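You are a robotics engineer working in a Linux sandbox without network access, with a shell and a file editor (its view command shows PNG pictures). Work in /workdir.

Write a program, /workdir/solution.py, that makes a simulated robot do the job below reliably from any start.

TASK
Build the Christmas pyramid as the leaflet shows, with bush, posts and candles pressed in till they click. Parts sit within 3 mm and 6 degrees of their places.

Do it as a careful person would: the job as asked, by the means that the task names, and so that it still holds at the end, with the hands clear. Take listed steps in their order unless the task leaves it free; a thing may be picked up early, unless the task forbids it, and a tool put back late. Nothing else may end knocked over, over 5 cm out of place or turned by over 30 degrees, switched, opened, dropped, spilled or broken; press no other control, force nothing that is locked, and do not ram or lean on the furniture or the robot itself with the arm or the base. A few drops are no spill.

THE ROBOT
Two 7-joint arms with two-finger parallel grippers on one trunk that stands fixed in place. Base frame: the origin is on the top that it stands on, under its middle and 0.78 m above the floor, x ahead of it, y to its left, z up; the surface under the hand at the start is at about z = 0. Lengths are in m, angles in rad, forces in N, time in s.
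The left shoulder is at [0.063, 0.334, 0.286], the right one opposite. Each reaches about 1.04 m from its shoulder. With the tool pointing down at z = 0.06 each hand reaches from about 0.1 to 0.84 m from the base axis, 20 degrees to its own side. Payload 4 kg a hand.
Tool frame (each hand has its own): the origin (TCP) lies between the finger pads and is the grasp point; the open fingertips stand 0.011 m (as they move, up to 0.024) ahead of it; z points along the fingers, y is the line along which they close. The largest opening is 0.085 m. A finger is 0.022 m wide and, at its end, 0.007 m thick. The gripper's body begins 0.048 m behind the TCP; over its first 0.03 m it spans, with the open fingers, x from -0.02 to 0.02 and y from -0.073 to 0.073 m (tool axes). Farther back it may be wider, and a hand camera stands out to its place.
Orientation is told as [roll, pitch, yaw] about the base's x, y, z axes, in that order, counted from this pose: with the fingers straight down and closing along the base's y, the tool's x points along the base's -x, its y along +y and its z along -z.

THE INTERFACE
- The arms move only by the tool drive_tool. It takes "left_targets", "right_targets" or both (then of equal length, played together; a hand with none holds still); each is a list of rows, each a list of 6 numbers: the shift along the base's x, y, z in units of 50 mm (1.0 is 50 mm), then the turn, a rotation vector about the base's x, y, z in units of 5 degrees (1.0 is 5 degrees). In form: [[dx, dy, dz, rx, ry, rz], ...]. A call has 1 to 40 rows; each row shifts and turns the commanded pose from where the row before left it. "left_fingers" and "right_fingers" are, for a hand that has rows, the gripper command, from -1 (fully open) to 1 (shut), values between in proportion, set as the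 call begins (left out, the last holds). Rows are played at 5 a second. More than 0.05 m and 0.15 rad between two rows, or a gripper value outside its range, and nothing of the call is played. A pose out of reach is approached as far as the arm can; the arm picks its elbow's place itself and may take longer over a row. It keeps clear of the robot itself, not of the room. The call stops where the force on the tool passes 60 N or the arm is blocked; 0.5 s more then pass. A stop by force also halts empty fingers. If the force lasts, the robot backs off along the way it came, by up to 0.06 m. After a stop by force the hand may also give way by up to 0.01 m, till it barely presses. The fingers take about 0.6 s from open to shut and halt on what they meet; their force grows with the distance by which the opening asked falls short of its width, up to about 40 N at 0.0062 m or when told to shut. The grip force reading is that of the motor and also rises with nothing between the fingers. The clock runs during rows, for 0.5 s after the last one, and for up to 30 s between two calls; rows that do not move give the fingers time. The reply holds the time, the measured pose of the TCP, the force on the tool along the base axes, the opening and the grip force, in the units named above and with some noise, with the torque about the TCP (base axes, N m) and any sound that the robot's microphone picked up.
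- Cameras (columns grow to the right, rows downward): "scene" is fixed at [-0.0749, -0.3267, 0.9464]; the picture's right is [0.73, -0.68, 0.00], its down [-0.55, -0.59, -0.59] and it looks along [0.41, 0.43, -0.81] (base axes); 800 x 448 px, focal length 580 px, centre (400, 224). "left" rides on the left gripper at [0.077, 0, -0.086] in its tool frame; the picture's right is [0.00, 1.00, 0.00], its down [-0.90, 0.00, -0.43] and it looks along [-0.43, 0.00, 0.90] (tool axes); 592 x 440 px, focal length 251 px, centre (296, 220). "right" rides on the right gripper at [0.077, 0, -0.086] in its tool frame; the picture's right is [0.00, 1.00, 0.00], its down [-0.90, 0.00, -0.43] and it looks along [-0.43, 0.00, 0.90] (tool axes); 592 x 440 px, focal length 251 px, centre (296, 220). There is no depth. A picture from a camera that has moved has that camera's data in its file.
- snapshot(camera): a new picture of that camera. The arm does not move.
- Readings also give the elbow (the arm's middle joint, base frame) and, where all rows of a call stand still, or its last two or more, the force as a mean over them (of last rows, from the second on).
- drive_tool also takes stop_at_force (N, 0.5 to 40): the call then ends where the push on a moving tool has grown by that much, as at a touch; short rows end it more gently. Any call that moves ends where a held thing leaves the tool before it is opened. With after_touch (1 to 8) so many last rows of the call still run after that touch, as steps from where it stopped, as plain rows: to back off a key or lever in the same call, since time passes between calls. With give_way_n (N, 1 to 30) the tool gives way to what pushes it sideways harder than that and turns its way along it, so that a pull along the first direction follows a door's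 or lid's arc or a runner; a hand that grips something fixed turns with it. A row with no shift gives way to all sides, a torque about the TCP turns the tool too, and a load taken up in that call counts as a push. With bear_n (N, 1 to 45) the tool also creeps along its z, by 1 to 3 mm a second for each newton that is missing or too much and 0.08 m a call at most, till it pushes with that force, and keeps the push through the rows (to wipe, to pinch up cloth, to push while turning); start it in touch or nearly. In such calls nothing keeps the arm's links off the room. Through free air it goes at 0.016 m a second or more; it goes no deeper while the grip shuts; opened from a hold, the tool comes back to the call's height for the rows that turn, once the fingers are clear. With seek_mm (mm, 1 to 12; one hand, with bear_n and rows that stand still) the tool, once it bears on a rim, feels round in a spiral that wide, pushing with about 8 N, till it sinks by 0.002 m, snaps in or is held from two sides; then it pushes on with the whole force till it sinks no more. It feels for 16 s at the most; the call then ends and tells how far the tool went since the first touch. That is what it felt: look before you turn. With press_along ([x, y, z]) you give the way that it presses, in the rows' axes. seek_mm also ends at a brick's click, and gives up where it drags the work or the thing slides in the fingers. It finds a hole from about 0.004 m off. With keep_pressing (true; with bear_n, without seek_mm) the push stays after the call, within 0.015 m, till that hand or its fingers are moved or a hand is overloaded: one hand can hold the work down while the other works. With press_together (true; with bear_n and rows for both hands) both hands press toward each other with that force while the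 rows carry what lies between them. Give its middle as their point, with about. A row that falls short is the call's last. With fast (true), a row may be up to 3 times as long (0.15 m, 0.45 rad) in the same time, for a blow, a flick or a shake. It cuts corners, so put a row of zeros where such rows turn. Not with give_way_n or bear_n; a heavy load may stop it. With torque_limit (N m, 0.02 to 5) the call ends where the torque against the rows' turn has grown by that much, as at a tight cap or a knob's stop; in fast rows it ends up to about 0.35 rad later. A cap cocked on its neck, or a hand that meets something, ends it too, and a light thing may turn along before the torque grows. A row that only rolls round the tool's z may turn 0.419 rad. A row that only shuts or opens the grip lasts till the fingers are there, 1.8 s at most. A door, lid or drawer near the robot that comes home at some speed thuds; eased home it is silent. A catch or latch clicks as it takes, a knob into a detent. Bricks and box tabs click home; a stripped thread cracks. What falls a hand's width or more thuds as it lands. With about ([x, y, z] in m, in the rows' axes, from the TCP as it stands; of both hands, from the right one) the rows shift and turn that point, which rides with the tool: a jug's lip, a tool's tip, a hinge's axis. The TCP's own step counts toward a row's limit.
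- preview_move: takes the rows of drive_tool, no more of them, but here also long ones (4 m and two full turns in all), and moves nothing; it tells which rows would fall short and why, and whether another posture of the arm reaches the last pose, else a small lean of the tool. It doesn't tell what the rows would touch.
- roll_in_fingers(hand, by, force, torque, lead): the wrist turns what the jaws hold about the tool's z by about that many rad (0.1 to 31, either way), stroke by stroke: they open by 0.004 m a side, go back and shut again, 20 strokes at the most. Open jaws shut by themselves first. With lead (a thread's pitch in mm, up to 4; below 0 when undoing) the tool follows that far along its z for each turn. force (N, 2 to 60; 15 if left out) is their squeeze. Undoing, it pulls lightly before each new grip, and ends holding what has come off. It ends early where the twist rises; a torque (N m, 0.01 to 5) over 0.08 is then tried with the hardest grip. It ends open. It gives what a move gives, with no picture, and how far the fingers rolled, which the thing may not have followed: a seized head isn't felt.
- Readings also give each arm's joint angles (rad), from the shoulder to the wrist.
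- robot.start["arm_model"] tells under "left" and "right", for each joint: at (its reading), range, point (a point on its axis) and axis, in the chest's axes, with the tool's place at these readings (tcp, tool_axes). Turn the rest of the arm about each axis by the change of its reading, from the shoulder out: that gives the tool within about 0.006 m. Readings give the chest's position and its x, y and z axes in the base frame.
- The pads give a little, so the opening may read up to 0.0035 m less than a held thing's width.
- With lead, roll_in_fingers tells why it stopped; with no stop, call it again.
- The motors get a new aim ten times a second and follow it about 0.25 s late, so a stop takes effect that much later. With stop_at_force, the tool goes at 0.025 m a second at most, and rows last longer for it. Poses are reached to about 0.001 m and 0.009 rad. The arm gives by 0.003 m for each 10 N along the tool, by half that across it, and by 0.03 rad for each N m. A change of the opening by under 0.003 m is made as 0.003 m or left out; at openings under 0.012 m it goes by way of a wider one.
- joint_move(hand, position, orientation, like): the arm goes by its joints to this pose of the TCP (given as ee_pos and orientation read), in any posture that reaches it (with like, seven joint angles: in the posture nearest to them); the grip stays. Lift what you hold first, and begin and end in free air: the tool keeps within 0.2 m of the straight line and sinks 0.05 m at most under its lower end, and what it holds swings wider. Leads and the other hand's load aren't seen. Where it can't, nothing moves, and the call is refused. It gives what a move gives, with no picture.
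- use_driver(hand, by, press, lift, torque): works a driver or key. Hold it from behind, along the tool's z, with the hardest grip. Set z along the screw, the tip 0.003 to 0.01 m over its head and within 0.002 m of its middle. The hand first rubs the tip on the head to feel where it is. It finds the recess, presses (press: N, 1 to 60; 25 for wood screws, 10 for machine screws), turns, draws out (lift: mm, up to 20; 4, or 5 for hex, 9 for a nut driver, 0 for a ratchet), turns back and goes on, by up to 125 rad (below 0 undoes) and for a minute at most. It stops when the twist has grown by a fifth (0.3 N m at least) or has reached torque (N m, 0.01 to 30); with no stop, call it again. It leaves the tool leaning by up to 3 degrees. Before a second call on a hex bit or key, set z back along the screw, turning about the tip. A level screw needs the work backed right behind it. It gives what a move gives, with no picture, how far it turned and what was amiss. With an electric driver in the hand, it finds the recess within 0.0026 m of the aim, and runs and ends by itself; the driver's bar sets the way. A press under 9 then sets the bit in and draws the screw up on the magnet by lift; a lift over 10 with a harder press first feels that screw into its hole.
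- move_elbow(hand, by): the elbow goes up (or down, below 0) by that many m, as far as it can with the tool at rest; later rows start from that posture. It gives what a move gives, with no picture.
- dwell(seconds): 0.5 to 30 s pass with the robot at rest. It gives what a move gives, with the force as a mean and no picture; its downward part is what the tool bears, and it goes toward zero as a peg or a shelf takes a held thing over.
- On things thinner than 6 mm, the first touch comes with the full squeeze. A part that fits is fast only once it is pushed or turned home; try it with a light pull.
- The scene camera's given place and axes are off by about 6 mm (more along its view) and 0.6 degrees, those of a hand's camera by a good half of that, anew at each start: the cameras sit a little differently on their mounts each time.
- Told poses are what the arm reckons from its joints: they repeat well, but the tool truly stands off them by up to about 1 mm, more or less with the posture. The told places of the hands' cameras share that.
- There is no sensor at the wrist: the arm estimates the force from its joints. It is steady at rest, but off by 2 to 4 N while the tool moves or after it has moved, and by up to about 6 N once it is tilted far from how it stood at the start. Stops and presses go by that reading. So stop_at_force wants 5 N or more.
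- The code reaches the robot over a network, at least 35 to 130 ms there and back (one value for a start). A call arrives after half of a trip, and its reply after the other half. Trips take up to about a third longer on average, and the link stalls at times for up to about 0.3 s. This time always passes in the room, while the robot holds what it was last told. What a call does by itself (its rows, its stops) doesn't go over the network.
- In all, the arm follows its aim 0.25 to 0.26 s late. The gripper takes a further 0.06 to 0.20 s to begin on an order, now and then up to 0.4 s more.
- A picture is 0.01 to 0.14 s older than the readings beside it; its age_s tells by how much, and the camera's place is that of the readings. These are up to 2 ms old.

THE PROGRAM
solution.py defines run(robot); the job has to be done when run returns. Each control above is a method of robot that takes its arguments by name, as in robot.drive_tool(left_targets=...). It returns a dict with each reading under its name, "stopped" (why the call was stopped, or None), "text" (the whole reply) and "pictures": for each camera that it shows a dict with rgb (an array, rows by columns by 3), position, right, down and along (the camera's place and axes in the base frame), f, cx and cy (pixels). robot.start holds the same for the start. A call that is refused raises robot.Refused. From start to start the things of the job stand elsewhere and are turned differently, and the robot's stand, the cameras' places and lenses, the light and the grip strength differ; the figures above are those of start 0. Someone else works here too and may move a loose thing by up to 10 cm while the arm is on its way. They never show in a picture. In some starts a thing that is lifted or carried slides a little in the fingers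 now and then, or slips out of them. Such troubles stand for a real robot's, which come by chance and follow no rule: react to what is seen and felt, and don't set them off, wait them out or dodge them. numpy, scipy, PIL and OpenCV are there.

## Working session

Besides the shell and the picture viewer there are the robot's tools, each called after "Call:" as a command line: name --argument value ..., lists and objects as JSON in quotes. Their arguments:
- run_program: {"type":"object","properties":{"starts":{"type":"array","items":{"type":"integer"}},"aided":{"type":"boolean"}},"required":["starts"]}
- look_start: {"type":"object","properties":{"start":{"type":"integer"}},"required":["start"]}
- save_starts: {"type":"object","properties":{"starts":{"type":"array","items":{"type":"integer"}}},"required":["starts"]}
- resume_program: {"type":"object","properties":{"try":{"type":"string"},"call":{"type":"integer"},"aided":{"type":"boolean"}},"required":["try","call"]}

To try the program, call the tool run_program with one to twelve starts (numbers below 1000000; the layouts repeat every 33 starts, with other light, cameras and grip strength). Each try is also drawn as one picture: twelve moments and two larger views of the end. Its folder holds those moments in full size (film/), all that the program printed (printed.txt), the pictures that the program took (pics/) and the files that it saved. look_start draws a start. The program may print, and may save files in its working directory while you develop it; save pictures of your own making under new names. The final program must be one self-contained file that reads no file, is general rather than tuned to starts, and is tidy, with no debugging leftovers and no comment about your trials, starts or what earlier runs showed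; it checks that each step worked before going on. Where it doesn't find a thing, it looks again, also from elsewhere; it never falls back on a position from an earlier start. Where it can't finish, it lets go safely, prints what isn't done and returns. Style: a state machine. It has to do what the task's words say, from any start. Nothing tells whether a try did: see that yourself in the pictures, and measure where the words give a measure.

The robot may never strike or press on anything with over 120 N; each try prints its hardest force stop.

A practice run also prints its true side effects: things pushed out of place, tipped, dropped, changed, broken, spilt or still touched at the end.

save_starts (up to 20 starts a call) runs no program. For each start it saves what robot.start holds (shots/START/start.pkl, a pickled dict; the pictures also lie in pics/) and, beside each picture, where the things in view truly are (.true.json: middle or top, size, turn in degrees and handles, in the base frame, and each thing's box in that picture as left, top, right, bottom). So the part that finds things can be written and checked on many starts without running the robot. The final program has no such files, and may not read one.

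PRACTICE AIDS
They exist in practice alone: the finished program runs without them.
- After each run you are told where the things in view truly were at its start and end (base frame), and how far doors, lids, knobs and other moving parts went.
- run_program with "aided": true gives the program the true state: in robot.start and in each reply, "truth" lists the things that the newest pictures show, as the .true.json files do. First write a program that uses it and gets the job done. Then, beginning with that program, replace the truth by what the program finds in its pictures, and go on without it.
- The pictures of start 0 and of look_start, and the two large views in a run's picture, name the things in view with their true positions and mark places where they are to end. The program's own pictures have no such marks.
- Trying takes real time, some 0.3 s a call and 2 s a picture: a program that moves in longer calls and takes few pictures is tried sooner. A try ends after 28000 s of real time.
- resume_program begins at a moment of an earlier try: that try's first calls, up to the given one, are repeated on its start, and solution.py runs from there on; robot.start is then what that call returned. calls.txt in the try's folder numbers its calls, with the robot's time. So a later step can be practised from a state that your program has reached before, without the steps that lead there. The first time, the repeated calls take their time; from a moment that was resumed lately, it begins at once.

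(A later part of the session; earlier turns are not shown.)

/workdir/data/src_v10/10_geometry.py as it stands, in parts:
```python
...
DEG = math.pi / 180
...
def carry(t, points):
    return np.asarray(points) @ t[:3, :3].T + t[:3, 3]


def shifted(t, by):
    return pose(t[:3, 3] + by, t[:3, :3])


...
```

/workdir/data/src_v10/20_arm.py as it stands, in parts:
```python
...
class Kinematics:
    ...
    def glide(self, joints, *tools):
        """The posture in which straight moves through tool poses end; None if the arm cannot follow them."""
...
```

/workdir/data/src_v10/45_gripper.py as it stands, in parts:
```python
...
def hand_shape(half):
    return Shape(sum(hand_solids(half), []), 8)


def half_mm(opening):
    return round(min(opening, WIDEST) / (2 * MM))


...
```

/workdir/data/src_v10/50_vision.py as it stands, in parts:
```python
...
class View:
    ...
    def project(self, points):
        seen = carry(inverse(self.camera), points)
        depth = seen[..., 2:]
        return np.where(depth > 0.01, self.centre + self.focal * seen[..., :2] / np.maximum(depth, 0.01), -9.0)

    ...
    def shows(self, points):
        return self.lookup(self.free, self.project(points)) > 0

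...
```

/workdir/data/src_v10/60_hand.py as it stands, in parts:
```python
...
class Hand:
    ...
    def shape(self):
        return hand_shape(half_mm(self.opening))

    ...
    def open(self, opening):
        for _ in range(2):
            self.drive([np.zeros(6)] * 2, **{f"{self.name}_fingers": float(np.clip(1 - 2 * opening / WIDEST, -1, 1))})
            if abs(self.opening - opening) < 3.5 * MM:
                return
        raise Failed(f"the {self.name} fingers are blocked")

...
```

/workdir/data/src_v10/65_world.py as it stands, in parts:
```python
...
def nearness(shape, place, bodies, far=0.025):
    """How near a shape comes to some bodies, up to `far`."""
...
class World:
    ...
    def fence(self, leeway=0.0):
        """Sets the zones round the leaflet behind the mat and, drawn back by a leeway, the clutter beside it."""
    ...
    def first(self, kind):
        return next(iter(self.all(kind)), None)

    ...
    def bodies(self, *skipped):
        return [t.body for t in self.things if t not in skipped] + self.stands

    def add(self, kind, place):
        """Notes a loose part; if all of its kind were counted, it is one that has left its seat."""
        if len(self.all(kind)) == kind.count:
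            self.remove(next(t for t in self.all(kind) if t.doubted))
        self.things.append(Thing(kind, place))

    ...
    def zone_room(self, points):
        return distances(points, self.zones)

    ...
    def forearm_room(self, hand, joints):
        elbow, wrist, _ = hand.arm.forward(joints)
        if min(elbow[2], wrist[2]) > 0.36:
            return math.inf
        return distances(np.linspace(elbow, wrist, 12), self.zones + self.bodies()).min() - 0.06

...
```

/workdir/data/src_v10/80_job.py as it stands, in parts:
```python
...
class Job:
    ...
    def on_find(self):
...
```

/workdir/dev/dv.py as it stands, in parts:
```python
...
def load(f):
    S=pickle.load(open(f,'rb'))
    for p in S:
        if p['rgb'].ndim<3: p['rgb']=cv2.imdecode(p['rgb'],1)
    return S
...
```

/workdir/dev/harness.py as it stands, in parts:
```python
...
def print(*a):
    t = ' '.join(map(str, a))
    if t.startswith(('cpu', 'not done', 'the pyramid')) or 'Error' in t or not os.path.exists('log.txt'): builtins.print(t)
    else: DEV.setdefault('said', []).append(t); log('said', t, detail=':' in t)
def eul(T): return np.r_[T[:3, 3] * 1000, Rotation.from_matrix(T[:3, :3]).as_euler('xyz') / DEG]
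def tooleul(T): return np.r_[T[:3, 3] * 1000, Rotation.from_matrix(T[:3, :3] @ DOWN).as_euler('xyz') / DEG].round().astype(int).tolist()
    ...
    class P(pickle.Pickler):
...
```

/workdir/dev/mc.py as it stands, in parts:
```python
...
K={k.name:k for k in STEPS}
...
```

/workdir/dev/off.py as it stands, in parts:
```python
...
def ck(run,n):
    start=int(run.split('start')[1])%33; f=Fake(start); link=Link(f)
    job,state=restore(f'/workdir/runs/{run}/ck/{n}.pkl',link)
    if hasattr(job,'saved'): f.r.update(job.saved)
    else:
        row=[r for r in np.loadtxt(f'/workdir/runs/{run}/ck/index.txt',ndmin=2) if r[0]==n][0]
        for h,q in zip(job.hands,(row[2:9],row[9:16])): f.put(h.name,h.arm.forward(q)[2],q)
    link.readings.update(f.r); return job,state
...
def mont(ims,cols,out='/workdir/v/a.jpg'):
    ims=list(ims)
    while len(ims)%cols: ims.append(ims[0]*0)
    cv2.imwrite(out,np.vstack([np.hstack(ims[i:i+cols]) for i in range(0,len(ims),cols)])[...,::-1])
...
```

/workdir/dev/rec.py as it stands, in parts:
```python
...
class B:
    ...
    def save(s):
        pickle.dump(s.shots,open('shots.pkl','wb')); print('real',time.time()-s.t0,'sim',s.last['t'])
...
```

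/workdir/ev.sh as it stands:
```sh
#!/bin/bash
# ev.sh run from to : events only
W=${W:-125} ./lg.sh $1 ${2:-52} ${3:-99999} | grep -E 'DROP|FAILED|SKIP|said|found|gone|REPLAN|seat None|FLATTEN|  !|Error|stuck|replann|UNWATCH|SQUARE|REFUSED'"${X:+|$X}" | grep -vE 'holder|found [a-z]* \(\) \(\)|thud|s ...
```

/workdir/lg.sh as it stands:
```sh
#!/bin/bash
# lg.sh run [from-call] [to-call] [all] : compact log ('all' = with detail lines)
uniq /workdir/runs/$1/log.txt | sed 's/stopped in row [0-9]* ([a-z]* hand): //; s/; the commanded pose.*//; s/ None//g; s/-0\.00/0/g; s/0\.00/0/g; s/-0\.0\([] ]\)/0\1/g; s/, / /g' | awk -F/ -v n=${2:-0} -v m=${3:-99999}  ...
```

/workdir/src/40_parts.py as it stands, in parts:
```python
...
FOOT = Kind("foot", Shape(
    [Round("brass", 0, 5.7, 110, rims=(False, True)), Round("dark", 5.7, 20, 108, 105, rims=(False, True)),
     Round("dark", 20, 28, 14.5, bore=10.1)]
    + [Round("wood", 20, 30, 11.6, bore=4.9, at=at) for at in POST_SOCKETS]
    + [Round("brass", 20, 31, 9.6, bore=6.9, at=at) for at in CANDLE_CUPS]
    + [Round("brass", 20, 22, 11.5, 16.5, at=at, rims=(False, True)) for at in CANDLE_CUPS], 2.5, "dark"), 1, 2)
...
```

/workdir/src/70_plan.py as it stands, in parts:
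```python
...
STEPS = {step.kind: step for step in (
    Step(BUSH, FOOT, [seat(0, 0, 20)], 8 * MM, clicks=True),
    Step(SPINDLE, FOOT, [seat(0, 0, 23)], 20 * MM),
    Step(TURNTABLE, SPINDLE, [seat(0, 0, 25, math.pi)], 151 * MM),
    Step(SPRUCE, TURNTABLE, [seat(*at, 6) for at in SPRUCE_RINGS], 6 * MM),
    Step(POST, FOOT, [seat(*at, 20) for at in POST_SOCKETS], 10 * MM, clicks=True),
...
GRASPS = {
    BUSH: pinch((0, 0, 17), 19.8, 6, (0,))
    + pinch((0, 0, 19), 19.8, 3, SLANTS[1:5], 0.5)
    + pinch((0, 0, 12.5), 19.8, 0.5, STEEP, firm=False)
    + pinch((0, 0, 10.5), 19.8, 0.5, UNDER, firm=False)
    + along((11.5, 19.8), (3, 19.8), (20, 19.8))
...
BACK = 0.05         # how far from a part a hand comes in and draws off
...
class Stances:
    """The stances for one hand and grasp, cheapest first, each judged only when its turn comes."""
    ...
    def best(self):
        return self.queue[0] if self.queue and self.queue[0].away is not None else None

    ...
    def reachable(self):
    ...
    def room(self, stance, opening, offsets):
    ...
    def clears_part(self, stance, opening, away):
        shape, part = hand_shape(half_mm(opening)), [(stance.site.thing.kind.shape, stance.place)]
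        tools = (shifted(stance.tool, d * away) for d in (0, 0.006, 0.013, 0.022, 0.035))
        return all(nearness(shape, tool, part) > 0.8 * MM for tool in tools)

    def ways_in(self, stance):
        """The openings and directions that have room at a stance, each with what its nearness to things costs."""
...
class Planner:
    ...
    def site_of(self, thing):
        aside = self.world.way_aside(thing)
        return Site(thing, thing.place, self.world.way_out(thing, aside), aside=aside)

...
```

```bash
cd /workdir; cat src/75_measure.py; ./lg.sh 037_start316 415 441 all | cut -c1-190
```

```text
# ---------------------------------------------------------------- keeping track of the parts

FOUND = 0.42    # the score from which a fit is believed


def around(point, reach):
    return point[0] - reach, point[0] + reach, point[1] - reach, point[1] + reach


def occluders(world, thing):
    """What stands about and may hide a thing."""
    return world.bodies(thing, *(hand.load for hand in world.hands))


def fit_grip(world, hand, views):
    """Fits the held part's pose. One camera sees too little of a slide between the pads; with two it is sought."""
    shape, others, start, axes = hand.load.kind.shape, occluders(world, hand.load), hand.held, hand.tool[:3, :3]
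    pivot = carry(inverse(hand.grip), (fingertip(hand.opening) - 6 * MM) * Z)
    notch = min(6 * DEG, 5 * MM / np.linalg.norm(shape.sparse - pivot, axis=1).max())

    def fit_from(place, loose, **options):
        spread = (loose * MM, 0.7 * MM, loose * MM, 1 * DEG, 1.5 * loose * DEG, 1 * DEG)
        return refine(shape, place, views, spread, others, axes=axes, pivot=pivot, **options)

    def best_slide(shifts, notches):
        slides = [nudge(start, np.r_[axes @ (x * MM, 0, z * MM), axes[:, 1] * k * notch], carry(start, pivot))
                  for x, z in shifts for k in notches]
        rough = sorted((fit_from(place, 2, slacks=(3, 2, 1.5)) for place in slides), key=lambda fit: -fit.score)
        return best_fit(fit_from(fit.place, 2) for fit in rough[:4])

    watched = len(views) > 1
    kept = fit_from(start, 2 if watched else 0.7)
    if not watched and kept.score > 0.5:
        return kept
    slid = best_slide([(0, 0), (0, 4), (0, 8), (0, 12), (0, -4), (4, 2), (-4, 2)],
                      (0, 1, -1, 2.2, -2.2, 3.7, -3.7, 5.5, -5.5))
    log('grip', kept.score, kept.count, eul(inverse(hand.tool) @ kept.place @ inverse(hand.grip)), 'slid', slid.score, eul(inverse(hand.tool) @ slid.place @ inverse(hand.grip)), 'was', truth_of(hand.link, Thing(hand.load.kind, start)), 'now', truth_of(hand.link, Thing(hand.load.kind, kept.place))[1:2], detail=slid.score < kept.score + 0.05 and gap(kept.place, start)[0] < 0.002)  #dev
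    fit = slid if slid.score > kept.score + (0.05 if watched else 0.12) else kept
    if watched and fit.score < 0.5:
        far = best_slide(itertools.product((-6, 0, 6), range(-12, 43, 6)), np.arange(-13.5, 14, 1.5))
        log('far slide', far.score, far.count, eul(inverse(hand.tool) @ far.place @ inverse(hand.grip)))  #dev
        if far.score > max(0.5, fit.score + 0.1):
            return far
    return fit


def track_foot(world, views):
    """Finds the foot anew, even where it has been moved; tells whether it is where the views would show it."""
    foot = world.first(FOOT)
    spread = [2 * MM] * 2 + [0.7 * MM] + [0.05 * DEG] * 2 + [1.5 * DEG]
    fit = refine(FOOT.shape, foot.place, views, spread, occluders(world, foot))
    log('foot', fit.score, fit.count, eul(fit.place), detail=fit.score > 0.55)  #dev
    if fit.count < 100:
        return True
    if fit.score < FOUND:
        fit = best_fit([fit, *search(FOOT, views, around(foot.middle, 0.15), world)])
    if fit.score > FOUND:
        world.shift(foot, min(likenesses(FOOT, fit.place), key=lambda place: gap(place, foot.place)[1]))
    return fit.score > FOUND


def register(world, view):
    """Corrects a view's place so that it agrees with the other camera on where the foot is."""
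    foot = world.first(FOOT)
    fit = refine(FOOT.shape, foot.place, [view], [2 * MM] * 3 + [0.05 * DEG] * 3, occluders(world, foot))
    log('register', fit.score, fit.count, eul(inverse(foot.place) @ fit.place), detail=fit.score > 0.5 and fit.count > 100)  #dev
    if fit.score > FOUND:
        view.told = foot.place @ inverse(fit.place) @ view.told


def track_spindle(world, views):
    """Finds how the spindle leans in its bush; tells whether it was seen."""
    spindle, pivot = world.first(SPINDLE), 0.01 * Z
    upright, others = STEPS[SPINDLE].resting(spindle.parent, 0), occluders(world, spindle)
    starts = [nudge(upright, np.r_[0, 0, 0, lean * DEG], carry(upright, pivot)) for lean in [0 * X, *0.8 * circle(6)]]
    fits = [refine(SPINDLE.shape, start, views, [0.3 * MM] * 3 + [0.5 * DEG] * 2 + [0.01 * DEG], others, pivot=pivot)
            for start in starts]
    fit = max(fits, key=lambda fit: fit.score - 0.02 * (lean_of(fit.place) / DEG) ** 2)
    seen = fit.score > 0.35 and lean_of(fit.place) < 2.5 * DEG
    log('spindle', fit.score, fit.count, eul(fit.place), truth_of(world.hands[0].link, Thing(SPINDLE, fit.place)), detail=fit.score > 0.5)  #dev
    for v in views: show('spindle', v, [(SPINDLE.shape, fit.place)], others, carry(fit.place, 0.16 * Z))  #dev
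    if seen:
        world.shift(spindle, fit.place)
    return seen


def track_rotor(world, rotor, views):
    """Finds how the turntable or the hub has turned and tipped; tells whether it was seen."""
    kind, others, period = rotor.kind, occluders(world, rotor), 2 * math.pi / rotor.kind.folds
    centre = STEPS[SPINDLE].resting(world.first(FOOT), 0) @ STEPS[kind].seats[0]
    spread = [1 * MM] * 2 + [0.6 * MM] + [1.2 * DEG] * 2 + [8 * DEG]
    yaws = yaw_of(rotor.place) + (steps(period, 9 * DEG) - 0.5) * period
    starts = [pose(centre[:3, 3], turn(Z * yaw)) for yaw in yaws]
    fit = best_fit(refine(kind.shape, start, views, spread, others) for start in [rotor.place, *starts])
    log(kind.name, fit.score, fit.count, eul(fit.place), truth_of(world.hands[0].link, Thing(kind, fit.place)), detail=fit.score > 0.55 and gap(fit.place, rotor.place)[1] < 3 * DEG)  #dev
    if fit.score < 0.35 or fit.count < 60:
        return False
    place = min(likenesses(kind, fit.place), key=lambda p: gap(p, rotor.place)[1])
    riders = [t for t in world.things if t.parent is rotor and not t.doubted]
    if gap(place, rotor.place)[1] > 6 * DEG and 0 < len(riders) < kind.folds:
        solid = world.bodies(*riders, *(hand.load for hand in world.hands))
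        place = max(likenesses(kind, place), key=lambda p: sum(
            refine(t.kind.shape, p @ inverse(rotor.place) @ t.place, views, [1 * MM] * 3 + [2 * DEG] * 3, solid).score
            for t in riders))
    world.shift(rotor, place)
    return True


def in_seat(world, thing, views):
    """Whether the views show a fitted part in its seat; None where they show too little of it."""
    kind, step = thing.kind, STEPS[thing.kind]
    rest = step.resting(thing.parent, thing.seat)
    if kind in (TURNTABLE, HUB):
        track_rotor(world, thing, views)
        rest = spun_like(rest, thing.place)
    lean = 0.6 * DEG if kind is SPINDLE else 2 * DEG
    spread = [1.2 * MM] * 3 + [lean] * 2 + [2.5 * DEG]
    fit = refine(kind.shape, rest, views, spread, occluders(world, thing), pivot=0 * Z)
    distance, angle = gap(rest, fit.place)
    good = fit.score > 0.36 and distance < 3.5 * MM and angle < 6 * DEG
    log('seat?', kind.name, thing.seat, good, fit.score, fit.count, eul(inverse(rest) @ fit.place), truth_of(world.hands[0].link, Thing(kind, fit.place)), detail=good and fit.score > 0.52)  #dev
    for v in views[:1 if good else 3]: show('seat', v, [(kind.shape, fit.place)], occluders(world, thing))  #dev
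    if fit.count < 30:
        return None
    if good and kind not in (SPINDLE, TURNTABLE, HUB) and not thing.fast:
        thing.place = fit.place
    return good


def stuck(world, thing, views):
    """The best fit for a part that stands above its seat."""
    step = STEPS[thing.kind]
    rest = spun_like(step.resting(thing.parent, thing.seat), thing.place)
    spread = [3 * MM] * 3 + [8 * DEG] * 3
    return best_fit(refine(thing.kind.shape, shifted(rest, rise * Z), views, spread, occluders(world, thing))
                    for rise in np.arange(4 * MM, step.depth + 3 * MM, 4 * MM))


def pinned(world, thing):
    """Whether a part cannot have left its seat, as it has clicked or another is threaded on over it."""
    stack = (SPINDLE, *THREADED)
    over = stack[stack.index(thing.kind) + 1:] if thing.kind in stack else ()
    return thing.fast or any(not t.doubts for kind in over for t in world.fitted(kind))


def review_fitted(world, views):
    """Doubts the fitted parts that are not seen in their seats, and frees those that are seen above them."""
    track_foot(world, views)
    for thing in [t for kind in STEPS for t in world.fitted(kind)]:
        near = nearest_views(views, thing.middle, 5)
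        verdict = in_seat(world, thing, near) if near and thing in world.things and not thing.fast else None
        if verdict is None:
            continue
        thing.doubts = 0 if verdict or pinned(world, thing) else thing.doubts + 1
        if thing.doubted:
            fit = stuck(world, thing, near)
            log('stuck?', fit.score, eul(fit.place))  #dev
            if fit.score > 0.55 and not np.less(gap(fit.place, thing.place), (3.5 * MM, 8 * DEG)).all():
                world.remove(thing)
                world.add(thing.kind, fit.place)


def review_loose(world, things, views):
    """Corrects the poses of loose parts that the views show well; gives those that seem to be gone."""
    gone = []
    for thing in things:
        near = nearest_views(views, thing.middle, 4)
        if len(near) >= 2:
            fit = locate(thing.kind, thing.place, near, world, occluders(world, thing))
            if fit.count > 60 and fit.score > 0.55:
                thing.place = fit.place
            elif fit.count > 100 and fit.score < 0.3 and thing.kind is not VANE_HOLDER:
                log('gone', thing.kind.name, fit.score, fit.count, eul(thing.place))  #dev
                gone.append(thing)
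    return gone


def leaners(world, kind, views, others):
    """Fits for a kind of part in those of its stands that are not known to be taken."""
    stands = [place for shape, place in world.stands if shape is STANDS.get(kind)
              and all(gap(place, thing.place)[0] > 0.01 for thing in world.all(kind))]
    nears = [nearest_views(views, carry(place, kind.shape.middle), 4) for place in stands]
    return [locate_in_stand(kind, place, near, world, others) for place, near in zip(stands, nears) if len(near) > 1]


def credible(kind, fit, doubted, mirages):
    """Whether a fit is neither a part that may still be in its seat nor one that has often proved false."""
    strong = fit.score > 0.55
    rivals = [t for t in doubted if not strong or gap(fit.place, t.place)[0] < 6 * MM]
    if any(overlap(kind.shape, fit.place, *t.body) for t in rivals):
        return False
    return sum(other is kind and gap(fit.place, place)[0] < 0.015 for other, place in mirages) < (5 if strong else 2)


def perchers(world, kind, views, box, others):
    """Fits for a kind of part that has come to rest on others, if the box is small enough for such a search."""
    if kind not in STEPS or box[3] - box[2] > 0.5:
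        return []
    return [fit for fit in search(kind, views, box, world, others, guess=perched_guesses) if fit.score > FOUND + 0.08]


def find_missing(world, views, box, mirages):
    """Adds the missing parts that the views show; gives the places of matches too poor to be believed."""
    leads = []
    for kind in (TURNTABLE, HUB, BEAM, POST, SPINDLE, CANDLE, SPRUCE, VANE, BUSH, VANE_HOLDER):
        for model in (stood(kind), kind) if kind in STANDS else (kind,):
            wanted, doubted = world.missing(kind), [t for t in world.all(kind) if t.doubted]
            if not wanted:
                break
            others = world.bodies(*doubted)
            known = leaners(world, model, views, others) + perchers(world, model, views, box, others)
            fits = search(model, views, box, world, others, wanted, known)
            log('found', kind.name, [f.score for f in fits[:wanted + 1]], [eul(f.place).round().astype(int).tolist() for f in fits[:wanted]] if kind is not VANE_HOLDER else '')  #dev
            fits = [fit for fit in fits if credible(kind, fit, doubted, mirages)]
            for fit in fits[:wanted]:
                if fit.score > FOUND + 0.08 * bool(doubted):
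                    world.add(kind, fit.place)
                    if model is not kind:
                        world.stands.append((STANDS[kind], fit.place))
                elif kind is not VANE_HOLDER:
                    leads.append(fit)
    return [fit.place[:3, 3] for fit in sorted(leads, key=lambda fit: -fit.score) if fit.score > 0.3]
416/730   top press True 0.81
416/730 ~-- CHOOSE cpu 132 real 1191
416/730 ~cost 2.67 1.63 0.34
416/730 PLAN beam left seat 0 cost 1.63 0.34 grasp (0 0 27 0 0 0) take (107 -80 26 0 0 98) 42 put (360 -80 187 0 0 90) 42
421/744 ~close 0.70 281.19 latest 0.83 281.15 moved [1.19 -1.21 0.91 -0.03 0.02 -0.06] 
423/745 ~close 0.82 511.89 latest 0.86 230.73 moved [0.95 -1.01 0.51 -0.03 -0.01 -0.08] 
426/750 ~grasped 26.00 of 26.00 [0.04 -0.25 0.26 -0.04 -0.14 0.23] [-1.60 2.10 0.40]
427/751   ! drive_tool the held thing left the tool
428/753 ~said grasp: the beam slipped out
428/753 FAILED GRASP the beam slipped out
428/753 ~-- RECOVER cpu 133 real 1213
435/770 ~-- FIND cpu 133 real 1232
435/770 ~foot 0.76 543.06 [361.2 -79.1 8.5 0.0 -0.1 -0.2]
435/770 ~turntable 0.80 244.11 [360.9 -78.8 57.3 -0.1 0 -60.7] 
435/770 ~seat? turntable 0 True 0.79 241.12 [-0.42 -0.02 0.57 -0.07 0.18 0.05] 
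435/770 ~seat? spruce 2 True 0.77 103.00 [0.38 0.41 0.48 0.28 0.01 0] 
435/770 found beam (0.82 0.55) ((107 -80 10 180 0 -80))
435/770 said no way to take a beam to its place
441/816 ~-- FIND cpu 209 real 1375
441/816 ~foot 0.77 544.98 [361.2 -79.1 8.6 0 0 -0.1]
441/816 ~turntable 0.83 256.43 [361.1 -78.7 57.5 0 0.0 -60.6] 
441/816 ~seat? turntable 0 True 0.83 257.42 [-0.32 0.22 0.59 0.03 0.14 0.02] 
441/816 ~seat? spruce 2 True 0.75 108.97 [0.20 0.32 0.53 0.07 0.16 0] 
441/816 found beam (0.81 0.64) ((107 -80 11 180 0 -80))
441/816 said no way to take a beam to its place
```

```bash
cd /workdir; ./lg.sh 037_start323 765 777 all | cut -c1-200 | head -24; ./lg.sh 037_start312 901 966 all | grep -E "PLAN|grasped|FAILED|close|found|sink" | cut -c1-200 | head -30;  ./lg.sh 037_start313 707 760 all | grep -E "PLAN|grasped|FAILED|close|found" | cut -c1-200 | head; ./lg.sh 037_start313 970 990 all | grep -E "PLAN|grasped|FAILED|close|found" | cut -c1-200 | head -8
```

```text
765/1397 ~-- FIND cpu 582 real 3870
765/1397 ~foot 0.68 867.88 [360.1 119.8 9.4 0 -0.1 0.2]
765/1397 ~seat? spindle 0 True 0.66 131.57 [-0.10 0.41 0 -0.11 0.27 0] 
765/1397 ~turntable 0.74 461.09 [360.2 119.8 57.9 0.2 -0.4 -59.2] 
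765/1397 ~seat? turntable 0 True 0.75 454.07 [0.10 0.07 0.47 0.23 -0.62 -0.01] 
765/1397 ~seat? spruce 0 True 0.67 197.41 [-0.28 -0.14 0.28 -0.33 0.21 0] 
765/1397 ~seat? spruce 2 True 0.67 72.62 [0.08 0.32 0.03 0.09 -0.04 0] 
765/1397 ~seat? spruce 1 True 0.69 191.76 [0.19 -0.01 0.14 -0.11 0.03 0] 
765/1397 ~seat? beam 0 True 0.74 68.00 [0 -0.69 -0.56 -0.43 0.13 0.04] 
765/1397 ~seat? vane 3 True 0.65 229.16 [-0.52 -0.46 0.36 0.91 1.21 -0.32] 
765/1397 ~flip? vane 4 111.35 66.48
765/1397 ~flip? vane 4 -136.84 -65.40
765/1397 ~flip? vane 4 -136.29 -66.10
765/1397 ~flip? vane 4 111.51 66.95
765/1397 ~flip? vane 4 -137.91 -65.67
765/1397 ~flip? vane 4 -134.83 -65.90
765/1397 ~flip? vane 4 111.02 66.44
765/1397 ~flip? vane 4 -135.77 -65.53
765/1397 ~flip? vane 4 112.79 66.47
765/1397 ~flip? vane 4 110.65 66.44
765/1397 ~flip? vane 4 -136.92 -66.23
765/1397 ~flip? vane 4 -136.79 -65.41
765/1397 ~flip? vane 4 -88.71 -95.01
765/1397 ~flip? vane 4 -82.68 -17.48
901/1620 found vane (0.73 0.69) ((465 21 30 130 1 89))
901/1620 PLAN vane left seat cost 0.22 0.56 grasp (1 -8 32 39 -33 -24) take (220 361 34 0 -30 146) 29 put (446 206 44 0 -29 68) 29
906/1657 ~close 0.63 329.65 latest 0.63 329.62 moved [2.76 1.23 -0.86 1.23 0.24 -0.29] 
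908/1659 ~close 0.67 612.12 latest 0.75 283.43 moved [2.79 1.15 -1.00 0.58 0.07 -0.27] 
911/1664 ~grasped 8.00 of 13.00 [-0.75 -0.32 -0.47 -0.06 0.25 0.19] [-0.3 0.5 4.0]
915/1670 FAILED SET_DOWN the vane slipped out
924/1696 found vane (0.79 0.30) ((412 235 11 -36 11 69))
924/1696 PLAN vane left seat 3 cost 0.39 1.87 grasp (14 -12 37 32 0 0) take (408 259 45 -4 11 69) 29 put (339 -48 229 1 5 124) 24
927/1731 ~close 0.81 312.39 latest 0.81 312.38 moved [-0.18 0.92 -1.18 -0.24 -0.34 -0.49] 
929/1732 ~close 0.80 625.57 latest 0.78 320.96 moved [-0.27 0.37 -0.57 -0.03 0.03 -0.12] 
932/1737 ~grasped 8.00 of 13.00 [0.54 0 -0.06 -0.25 0.17 0.09] [1.9 1.0 9.5]
941/1760 ~    sink 4.50 lag 0.20 [-0.10 -0.20 0.30]
942/1761 ~    sink 9.00 lag 0.30 [0.40 0.70 -0.10]
943/1762 ~    sink 13.50 lag 0.50 [-0.60 -0.10 0.50]
944/1763 ~    sink 16.57 lag 1.96 [-0.5 0.4 4.0]
949/1767 PLAN vane left seat cost 1.76 0.62 grasp (18 14 4 136 0 180) take (478 39 36 3 1 -91) 29 put (435 254 37 -1 0 157) 29
954/1787 ~close 0.82 314.99 latest 0.82 314.98 moved [-0.42 2.58 -0.18 -1.15 -0.53 -1.57] 
960/1796 ~close 0.79 635.84 latest 0.83 327.00 moved [-0.87 0.09 1.01 -0.53 0.01 -0.35] 
963/1800 ~grasped 14.00 of 13.00 [-0.72 0.42 -0.21 -0.03 -0.15 -0.17] [0.7 1.2 3.6]
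964/1802 FAILED GRASP no place to put the vane
965/1803 FAILED RECOVER no place to put the vane
966/1804 FAILED RECOVER no place to put the vane
707/1189 found vane (0.71 0.45) ((573 516 20 133 0 -77))
715/1244 PLAN vane left seat cost 1.60 0.23 grasp (31 -10 37 31 -10 -6) take (396 340 47 30 -10 -7) 44 put (192 -137 44 -2 -1 23) 44
718/1259 ~close 0.68 274.30 latest 0.72 249.01 moved [0.28 1.05 -1.82 1.08 1.56 0.99] 
720/1260 ~close 0.73 478.54 latest 0.78 237.69 moved [0.17 1.02 -1.55 1.15 1.62 0.99] 
723/1265 ~grasped 27.60 of 28.00 [-0.09 0.31 0.15 0.04 0.05 -0.10] [0.80 -1.30 1.30]
734/1285 PLAN vane left seat 0 cost 0.06 1.83 grasp (14 -12 37 32 0 0) take (178 -144 48 0 11 22) 29 put (343 152 230 1 4 120) 24
737/1291 ~close 0.79 305.38 latest 0.80 305.39 moved [1.3 1.9 -3.1 1.7 -2.2 -0.6] 
739/1293 ~close 0.73 669.79 latest 0.75 363.44 moved [1.4 2.1 -3.4 1.1 -2.2 -0.5] 
742/1298 ~grasped 8.00 of 13.00 [-0.01 0.57 0.14 -0.19 -0.15 -0.25] [-0.1 -0.6 8.4]
978/1828 PLAN vane left seat cost 0.09 0.36 grasp (18 14 4 136 0 180) take (564 496 27 2 0 103) 29 put (231 -121 37 -1 0 22) 29
983/1843 ~close 0.75 216.54 latest 0.74 216.54 moved [0.44 -0.56 0.57 0.46 -0.03 -0.28] 
985/1845 ~close 0.73 544.50 latest 0.74 327.00 moved [0.53 -0.42 0.23 0.69 -0.49 -0.17] 
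988/1849 ~grasped 14.00 of 13.00 [-0.36 0.04 0.20 0.16 -0.07 0.28] [-0.90 0.30 0]
989/1851 FAILED GRASP no place to put the vane
989/1851 FAILED RECOVER no place to put the vane
989/1851 FAILED RECOVER no place to put the vane
989/1851 FAILED RECOVER no place to put the vane
```

```bash
cd /workdir; for s in 314 320 322; do echo "== $s"; ./ev.sh 037_start$s 60 | tail -16; done
```

```text
== 314
126/276 found spindle (0.51 0.44) ((510 -120 11 141 86 -126))
126/276 said no way to take a spindle to its place
134/329 found spindle (0.64 0.44) ((508 -120 18 -95 78 -2))
134/329 said no way to take a spindle to its place
142/382 found spindle (0.64 0.48) ((508 -120 18 97 81 -170))
142/382 said no way to take a spindle to its place
150/435 found spindle (0.64 0.29) ((508 -120 19 95 74 -173))
150/435 said no way to take a spindle to its place
158/489 found spindle (0.65 0.52) ((508 -120 18 99 84 -168))
158/489 said no way to take a spindle to its place
166/542 found spindle (0.64 0.54) ((508 -120 18 95 79 -173))
170/578 replanning (0.02 0.12)
170/578 said no way to take a spindle to its place
170/578 SKIP spindle
349/867 DROP candle [309.6 -289.0 71.8 0.1 -0.2 130.0]
360/893 found candle (0.89 0.63) ((310 -289 12 2 0 8))
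== 320
498/825 DROP candle [372.8 -31.1 92.0 -0.3 0.1 -25.0]
509/858 found candle (0.88 0.14) ((371 -32 12 0 1 -49))
655/1098 DROP vane [363.7 85.6 327.4 0 -1.3 0.9]
671/1129 found vane (0.78 0.25) ((491 82 28 132 -1 98))
797/1366 said no way to take a vane to its place
811/1418 found vane (0.75 0.32) ((492 82 28 134 -1 98))
811/1418 said no way to take a vane to its place
823/1477 found vane (0.77 0.34) ((492 82 28 133 -1 98))
823/1477 said no way to take a vane to its place
835/1536 found vane (0.75 0.32) ((492 82 28 133 -1 98))
835/1536 said no way to take a vane to its place
847/1594 found vane (0.75 0.33) ((492 82 28 134 -1 98))
847/1594 said no way to take a vane to its place
859/1653 found vane (0.74 0.33) ((492 82 28 134 -1 98))
880/1717 found vane (0.65 0.30) ((491 83 29 132 0 98))
880/1717 SKIP vane
== 322
897/1587 said no way to take a vane to its place
911/1644 found vane (0.79 0.53) ((503 15 29 133 -1 165))
911/1644 said no way to take a vane to its place
923/1702 found vane (0.79 0.46) ((503 15 28 133 -1 165))
923/1702 said no way to take a vane to its place
935/1761 found vane (0.79 0.77) ((503 15 29 133 0 165))
935/1761 said no way to take a vane to its place
947/1819 found vane (0.79 0.46) ((503 15 28 133 -1 165))
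947/1819 said no way to take a vane to its place
960/1879 found vane (0.78 0.61) ((503 15 28 134 -1 165))
965/1918 FAILED APPROACH the vane is not where it was
977/1945 found vane (0.56 0.31) ((428 -71 98 113 38 -109))
982/1981 FAILED APPROACH the vane is not where it was
991/2004 found vane (0.81 0.40) ((503 16 30 135 0 165))
1013/2070 found vane (0.72 0.35) ((503 15 28 133 -1 165))
1013/2070 SKIP vane
```

```bash
cd /workdir; export OMP_NUM_THREADS=1; cat dev/off.py; cat v/t42.py; cat v/t31.py; cat v/t45.py; for s in 314 320 322; do ls runs/037_start$s/ck | sort -n | tail -12 | tr '\n' ' '; echo; done
```

```text
# offline: load the dev build and a checkpoint.  from dev.off import *
import sys,os
sys.argv=sys.argv
exec(compile(open('/workdir/solution.py').read(),'solution.py','exec'))
exec(open('/workdir/dev/fake.py').read())
def log(*a,detail=False): print(' '.join(map(fmt,a)))
def ck(run,n):
    start=int(run.split('start')[1])%33; f=Fake(start); link=Link(f)
    job,state=restore(f'/workdir/runs/{run}/ck/{n}.pkl',link)
    if hasattr(job,'saved'): f.r.update(job.saved)
    else:
        row=[r for r in np.loadtxt(f'/workdir/runs/{run}/ck/index.txt',ndmin=2) if r[0]==n][0]
        for h,q in zip(job.hands,(row[2:9],row[9:16])): f.put(h.name,h.arm.forward(q)[2],q)
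    link.readings.update(f.r); return job,state
import json
def pic(run,name):
    p=json.load(open(f'/workdir/runs/{run}/pics/{name}.json')); p['rgb']=cv2.imread(f'/workdir/runs/{run}/pics/{name}.png')[...,::-1].copy(); return p
def mont(ims,cols,out='/workdir/v/a.jpg'):
    ims=list(ims)
    while len(ims)%cols: ims.append(ims[0]*0)
    cv2.imwrite(out,np.vstack([np.hstack(ims[i:i+cols]) for i in range(0,len(ims),cols)])[...,::-1])
def zoom(v,items,c,half,size=300,others=()):
    uv=v.project(c); s=size/(2*half*v.focal/carry(inverse(v.camera),c)[2]); org=uv-size/2/s
    im=cv2.warpAffine(v.rgb,np.array([[s,0,-s*org[0]],[0,s,-s*org[1]]]),(size,size),flags=cv2.INTER_CUBIC)
    for sh,T in items:
        for q in (v.project(carry(T,v.contour(sh,T,others)[0]))-org)*s: cv2.circle(im,tuple((q*8).round().astype(int)),6,(0,255,255),-1,cv2.LINE_AA,3)
    return im

def pic_names(run):
    "call number -> picture name"
    import glob
    names=sorted((os.path.basename(n)[:-5] for n in glob.glob(f'/workdir/runs/{run}/pics/*.json')),key=lambda n:int(n.split('_')[0]))[3:]
    snaps=[int(l.split()[0]) for l in open(f'/workdir/runs/{run}/calls.txt') if 'snapshot' in l]
    return dict(zip(snaps,names)) if len(snaps)==len(names) else {}
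exec(open('/workdir/dev/mc.py').read().replace("if __name__=='__main__'","if 0"))
run,n=sys.argv[1].split(':'); job,st=ck(run,int(n))
if st.name=='FIND': job.on_find()
import pickle
w,P=job.world,job.planner; t=w.loose(job.undone()[0])[0]; site=P.site_of(t)
builtins.print(eul(t.place),eul(w.first(FOOT).place),site.rise,site.aside)
h=job.hands[0]
for g in GRASPS[t.kind]:
    best=None
    for place in likenesses(t.kind,t.place):
        tool=place@g.tool
        if tool[2,2]>-.35: continue
        sh=hand_shape(half_mm(g.width+.006))
        r=(nearness(sh,tool,w.bodies(t)),w.height(sh,tool),w.robot_room(sh,tool,[]),min(x.arm.best(tool)[1] for x in job.hands),tool[2,2])
        if r[3]<8 and (best is None or min(r[:3])>min(best[:3])): best=r
    if best: builtins.print(tooleul(g.tool),g.width,np.round(np.array(best)*[1000,1000,1000,1,1],1))
exec(open('/workdir/dev/mc.py').read().replace("if __name__=='__main__'","if 0"))
for a in sys.argv[1:]:
    run,n=a.split(':'); job,st=ck(run,int(n))
    if st.name=='FIND': job.on_find()
    kind=job.undone()[0]; t=job.world.loose(kind)[0]; e=eul(t.place); t0=time.process_time(); job.on_choose(); p=job.plan
    builtins.print(a,fmt(e),p and (p.hand.name,tooleul(p.grasp.tool),p.grasp.width,round(p.take.cost,1)),chain(job,t),'%.1f'%(time.process_time()-t0))
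# run:ck:x,y,z,half ... : one row of 4 crops per case, with the loose parts of the next kind drawn
exec(open('/workdir/dev/off.py').read())
def log(*a,**k): pass
ims=[]
for a in sys.argv[1:]:
    run,n,c=a.split(':'); job,st=ck(run,int(n)); views=job.views; c=np.array(c.split(','),float)*MM
    if st.name=='FIND': job.on_find()
    items=[t.body for t in job.world.things if not t.parent and t.kind is not FOOT and math.dist(t.middle,c[:3])<c[3]+.03]
    vs=nearest_views(views,c[:3],4); row=[zoom(v,items if k%2 else [],c[:3],c[3]) for k,v in enumerate(vs)]
    ims+=row+[np.zeros((300,300,3),np.uint8)]*(4-len(row))
mont(ims,4)
287.pkl 301.pkl 313.pkl 322.pkl 335.pkl 347.pkl 351.pkl 360.pkl 369.pkl 376.pkl 389.pkl 405.pkl 
750.pkl 761.pkl 774.pkl 784.pkl 797.pkl 811.pkl 823.pkl 835.pkl 847.pkl 859.pkl 880.pkl 892.pkl 
897.pkl 911.pkl 923.pkl 935.pkl 947.pkl 960.pkl 965.pkl 977.pkl 982.pkl 991.pkl 1013.pkl 1027.pkl 
```

```bash
cd /workdir; export OMP_NUM_THREADS=1; python3 v/t45.py 037_start320:811:490,130,20,110 037_start322:911:465,30,20,110 037_start314:134:505,-35,15,130 037_start313:946:340,150,70,80 2>&1 | tail -3
```

```text
(no output)
```

View /workdir/v/a.jpg

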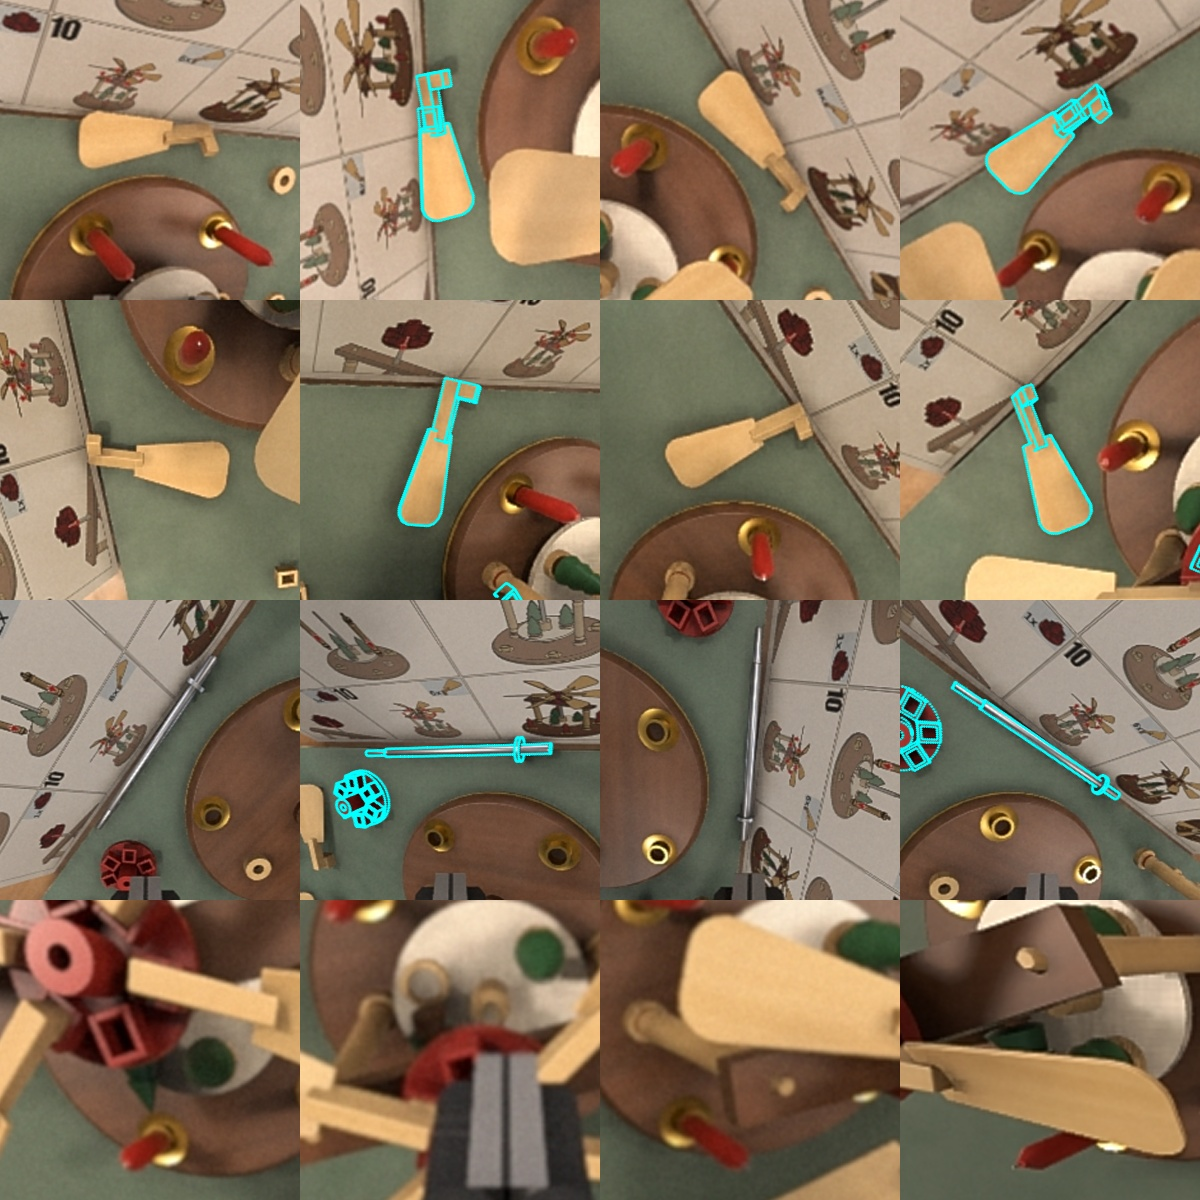

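```bash
cd /workdir; export OMP_NUM_THREADS=1; cat > v/t55.py <<'E'
# run:ck ... : pickle the world after FIND (fast reloading), and list the nearly free grasps
exec(open('/workdir/dev/mc.py').read().replace("if __name__=='__main__'","if 0"))
import warnings; warnings.simplefilter('ignore'); pr=builtins.print
def case(a):
    run,n=a.split(':'); job,st=ck(run,int(n)); f=f'/workdir/data/case_{run}_{n}.npy'
    if st.name=='FIND':
        if os.path.exists(f):
            job.views=[]; d=np.load(f,allow_pickle=True).item(); job.world.add(K[d['kind']],d['place'])
        else:
            old=list(job.world.things); job.on_find(); t=[t for t in job.world.things if t not in old and t.kind in STEPS][0]; np.save(f,dict(kind=t.kind.name,place=t.place))
    return job,job.world.things[-1]
if __name__=='__main__':
  for a in sys.argv[1:]:
    job,t=case(a); w,P=job.world,job.planner; w.fence(); site=P.site_of(t); pr(a,eul(t.place).round(),site.rise,site.aside,'leaflet x',w.zones[0][1][0,3],'zone room',w.zone_room(carry(t.place,t.kind.shape.skin)).min())
    rows=[]
    for g in GRASPS[t.kind]:
        for h in job.hands:
            S=Stances(P,h,g,[site])
            for st in S.reachable():
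                tool=st.tool; sh=hand_shape(half_mm(g.width+.006))
                n,z=nearness(sh,tool,w.bodies(t)),w.zone_room(carry(tool,sh.sparse)).min()
                rows.append((min(n,z),n,z,h,g,st,S))
    rows.sort(key=lambda r:-r[0])
    for m,n,z,h,g,st,S in rows[:7]:
        tool=st.tool; rise,aside=site.rise,site.aside; j=h.arm.best(tool)[0]
        way_out=[aside + up * Z for up in (0, rise, rise + 0.03)]
        pr('  ',h.name,tooleul(g.tool),tooleul(tool)[3:],round(g.width*1000),'near',round(n*1000),round(z*1000),'out',[round(S.room(st,g.width,[o])*1000) for o in way_out],'fore',round(w.forearm_room(h,j),2),'glide',[int(h.arm.glide(j,shifted(tool,by)) is not None) for by in (-BACK*tool[:3,2],aside+(rise+.05)*Z)],
           'in',[[round(S.room(st,g.width+.006,[d*away])*1000) for d in (0,.015,.03,.05)] for away in (Z,-tool[:3,2])],'part',[int(S.clears_part(st,g.width+.006,away)) for away in (Z,-tool[:3,2])],bool(list(S.ways_in(st))))
E
python3 v/t55.py 037_start320:811 037_start322:911 037_start314:134 2>&1 | cut -c1-220
```

```text
037_start320:811 [364. 349.   9.  -0.  -0. 180.] 0.025 [0. 0. 0.] leaflet x 0.5033041381835939 zone room 0.13145896256018885
Traceback (most recent call last):
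  File "/workdir/v/t55.py", line 16, in <module>
    for g in GRASPS[t.kind]:
             ~~~~~~^^^^^^^^
KeyError: Kind(name='vane holder', shape=<__main__.Shape object at 0x7fbc3c1587d0>, count=6, folds=2, rests=((0, 0),), spares=((0, 0),), tips=(), flip=None)
```

```bash
cd /workdir; export OMP_NUM_THREADS=1; python3 - <<'E'
import re
s=open('v/t55.py').read()
s=s.replace("    return job,job.world.things[-1]","    return job,[t for t in job.world.things if t.kind in STEPS][-1]")
open('v/t55.py','w').write(s)
E
python3 v/t55.py 037_start320:811 037_start322:911 037_start314:134 2>&1 | cut -c1-220
```

```text
037_start320:811 [492.  82.  28. 134.  -1.  98.] 0.025 [0. 0. 0.] leaflet x 0.5033041381835939 zone room -0.0057716509149856685
   left [-13, 0, -14, 180, -35, 180] [52, 24, -55] 8 near -4 2 out [0, 0, 0] fore 0.05 glide [1, 1] in [[0, 0, 0, 0], [0, 0, 0, 0]] part [0, 1] False
   right [-13, 0, -14, 180, -35, 180] [52, 24, -55] 8 near -4 2 out [0, 0, 0] fore 0.06 glide [1, 1] in [[0, 0, 0, 0], [0, 0, 0, 0]] part [0, 1] False
   left [-13, 0, -14, 180, 35, 0] [-52, -24, 125] 8 near -4 2 out [0, 4, 0] fore 0.05 glide [1, 1] in [[0, 3, 3, 3], [0, 4, 8, 14]] part [0, 1] False
   right [-13, 0, -14, 180, 35, 0] [-52, -24, 125] 8 near -4 2 out [0, 4, 0] fore 0.06 glide [1, 1] in [[0, 3, 3, 3], [0, 4, 8, 14]] part [0, 1] False
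   left [13, 16, 2, -135, 9, 8] [-3, -13, 99] 13 near 3 -14 out [0, 0, 0] fore 0.06 glide [1, 1] in [[0, 0, 0, 0], [0, 0, 0, 0]] part [0, 0] False
   right [13, 16, 2, -135, 9, 8] [-3, -13, 99] 13 near 3 -14 out [0, 0, 0] fore 0.05 glide [1, 1] in [[0, 0, 0, 0], [0, 0, 0, 0]] part [0, 0] False
   left [18, 16, 2, -136, 0, 0] [-2, -1, 98] 13 near -17 -13 out [0, 0, 0] fore 0.06 glide [1, 1] in [[0, 0, 0, 0], [0, 0, 0, 0]] part [1, 1] False
037_start322:911 [503.  15.  29. 133.  -1. 165.] 0.025 [0. 0. 0.] leaflet x 0.5044311218261719 zone room -0.006459254367372143
   left [18, 12, -1, -149, 0, 0] [-16, -1, 165] 13 near 7 -9 out [0, 3, 0] fore 0.05 glide [1, 1] in [[0, 0, 5, 0], [0, 0, 5, 0]] part [1, 1] False
   right [18, 12, -1, -149, 0, 0] [-16, -1, 165] 13 near 7 -9 out [0, 3, 0] fore 0.05 glide [1, 1] in [[0, 0, 5, 0], [0, 0, 5, 0]] part [1, 1] False
   left [13, 16, 2, 135, -9, -172] [3, 13, -14] 13 near 18 -12 out [0, 0, 0] fore 0.06 glide [1, 1] in [[0, 0, 0, 0], [0, 0, 0, 0]] part [0, 0] False
   right [13, 16, 2, 135, -9, -172] [3, 13, -14] 13 near 18 -12 out [0, 0, 0] fore 0.06 glide [1, 1] in [[0, 0, 0, 0], [0, 0, 0, 0]] part [0, 0] False
   left [18, 14, 4, 136, 0, 180] [3, 1, -15] 13 near -13 1 out [0, 0, 0] fore 0.08 glide [1, 1] in [[0, 0, 0, 0], [0, 0, 0, 0]] part [1, 1] False
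   right [18, 14, 4, 136, 0, 180] [3, 1, -15] 13 near -13 1 out [0, 0, 0] fore 0.08 glide [1, 1] in [[0, 0, 0, 0], [0, 0, 0, 0]] part [1, 1] False
   left [22, 16, 2, 135, 9, 172] [3, -11, -15] 13 near -14 4 out [0, 0, 0] fore 0.06 glide [1, 1] in [[0, 0, 0, 0], [0, 0, 0, 0]] part [0, 0] False
037_start314:134 [ 508. -120.   18.  -95.   78.   -2.] 0.025 [0. 0. 0.] leaflet x 0.506752976693628 zone room -0.005490517053522599
   left [23, 0, 143, 0, 90, 0] [15, -1, -88] 8 near 16 -5 out [0, 10, 25] fore 0.14 glide [1, 1] in [[0, 3, 10, 20], [0, 6, 16, 25]] part [1, 1] False
   right [23, 0, 143, 0, 90, 0] [15, -1, -88] 8 near 16 -5 out [0, 10, 25] fore 0.14 glide [1, 1] in [[0, 3, 10, 20], [0, 6, 16, 25]] part [1, 1] False
   left [-23, 0, 143, 0, -90, 0] [-15, 1, 92] 8 near 16 -5 out [0, 10, 25] fore 0.14 glide [1, 1] in [[0, 3, 10, 20], [0, 6, 16, 25]] part [1, 1] False
   right [-23, 0, 143, 0, -90, 0] [-15, 1, 92] 8 near 16 -5 out [0, 10, 25] fore 0.14 glide [1, 1] in [[0, 3, 10, 20], [0, 6, 16, 25]] part [1, 1] False
   left [-23, 0, 42, 0, -90, 0] [-30, 1, 92] 8 near 6 -5 out [0, 9, 24] fore 0.11 glide [1, 1] in [[0, 2, 10, 20], [0, 8, 15, 18]] part [1, 1] False
   right [-23, 0, 42, 0, -90, 0] [-30, 1, 92] 8 near 6 -5 out [0, 9, 24] fore 0.11 glide [1, 1] in [[0, 2, 10, 20], [0, 8, 15, 18]] part [1, 1] False
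   left [23, 0, 42, 0, 90, 0] [30, -1, -88] 8 near 6 -5 out [0, 9, 24] fore 0.11 glide [1, 1] in [[0, 2, 10, 20], [0, 8, 15, 18]] part [1, 1] False
```

```bash
cd /workdir; python3 - <<'E'
import json,glob
for s in (0,1,2,5):
    for f in sorted(glob.glob(f'shots/{s}/**/*.true.json',recursive=True))[:3]:
        d=json.load(open(f)); L=d if isinstance(d,list) else d.get('things',d)
        for t in L:
            if 'leaflet' in str(t) or 'board' in str(t): print(s,f.split('/')[-1],t)
E
```

```text
(no output)
```

```bash
cd /workdir; ls shots/0 shots/0/* | head -20; f=$(find shots -name "*true.json" | head -1); echo $f; head -c 600 $f; grep -l leaflet $(find shots data -name "*true.json") | head -3; grep -rl "leaflet" data dev v --include=* 2>/dev/null | head
```

```text
shots/0/start.pkl

shots/0:
pics
start.pkl

shots/0/pics:
000_left.json
000_left.png
000_left.true.json
000_right.json
000_right.png
000_right.true.json
000_scene.json
000_scene.png
000_scene.true.json
shots/3/pics/000_scene.true.json
{"time_s": 0.0, "things": [{"name": "pyramid foot", "centre": [0.36, 0.12, 0.025], "size": [0.22, 0.22, 0.031], "yaw": -90.0, "tilt": 0, "foot_top_z": [0.009, 0.04], "box": [363, 182, 479, 292]}, {"name": "steel spindle", "centre": [0.47, -0.13, 0.097], "size": [0.018, 0.018, 0.176], "yaw": -90.0, "tilt": 0, "foot_top_z": [0.009, 0.185], "box": [562, 214, 593, 252]}, {"name": "white turntable", "centre": [0.43, -0.251, 0.023], "size": [0.104, 0.104, 0.028], "yaw": 88.0, "tilt": 0, "foot_top_z": [0.009, 0.037], "box": [587, 272, 645, 328]}, {"name": "turned spruce", "centre": [0.402, -0.032, 0.data/src_v9b/80_job.py
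data/src_v9b/70_plan.py
data/src_v9b/65_world.py
data/src_v10/80_job.py
data/src_v10/70_plan.py
data/src_v10/10_geometry.py
data/src_v10/65_world.py
data/src_v4/80_job.py
data/src_v4/70_plan.py
data/src_v4/65_world.py
```

```bash
cd /workdir; export OMP_NUM_THREADS=1; cat > v/t56.py <<'E'
exec(open('/workdir/dev/off.py').read())
def log(*a,**k): pass
ims=[]
for run,n in (('037_start314',134),('037_start322',911),('037_start320',811)):
    job,st=ck(run,n); V=job.views; fy=job.world.first(FOOT).place[1,3]
    def grid(x0,a,s0,s1,w,st):
        s,y=np.mgrid[s0:s1:st,-w:w:st]; return np.stack([x0+s*math.sin(a*DEG),fy-y,0.009+s*math.cos(a*DEG)],-1)
    def agree(x0,a):
        G=grid(x0,a,.02,.2,.15,.002); I=[]
        for v in V:
            uv=v.project(G).astype(np.float32); g=cv2.remap(cv2.cvtColor(v.rgb,cv2.COLOR_RGB2GRAY).astype(np.float32),uv[...,0],uv[...,1],1); g=g-cv2.GaussianBlur(g,(0,0),4); I.append((g,v.shows(G)))
        return np.mean([np.corrcoef(a[m&n_],b[m&n_])[0,1] for (a,m),(b,n_) in itertools.combinations(I,2) if (m&n_).sum()>2000])
    best=max((agree(x,a),x,a) for x in np.arange(.495,.53,.003) for a in range(20,48,2))
    best=max((agree(x,a),x,a) for x in best[1]+np.arange(-.003,.0031,.001) for a in best[2]+np.arange(-2,2.1,.5)); print(run,len(V),best,job.world.zones[0][1][0,3],eul(job.world.first(FOOT).place))
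    G=grid(best[1],best[2],-.03,.37,.24,.0012)
    for v in V[:2]:
        uv=v.project(G).astype(np.float32); ims.append(cv2.remap(v.rgb,uv[...,0],uv[...,1],1)[::-1].copy())
mont(ims,3)
E
python3 v/t56.py 2>&1 | tail -5
```

```text
037_start314 4 (np.float64(0.8168580016562422), np.float64(0.512), np.float64(30.0)) 0.506752976693628 [360.54 -80.25   8.44   0.02   0.01   0.18]
037_start322 4 (np.float64(0.8479670613488096), np.float64(0.512), np.float64(30.0)) 0.5044311218261719 [361.93 -79.29   9.07  -0.05  -0.05   0.13]
037_start320 4 (np.float64(0.8279144697194982), np.float64(0.511), np.float64(30.0)) 0.5033041381835939 [360.11 119.03   8.55   0.06   0.04   0.19]
```

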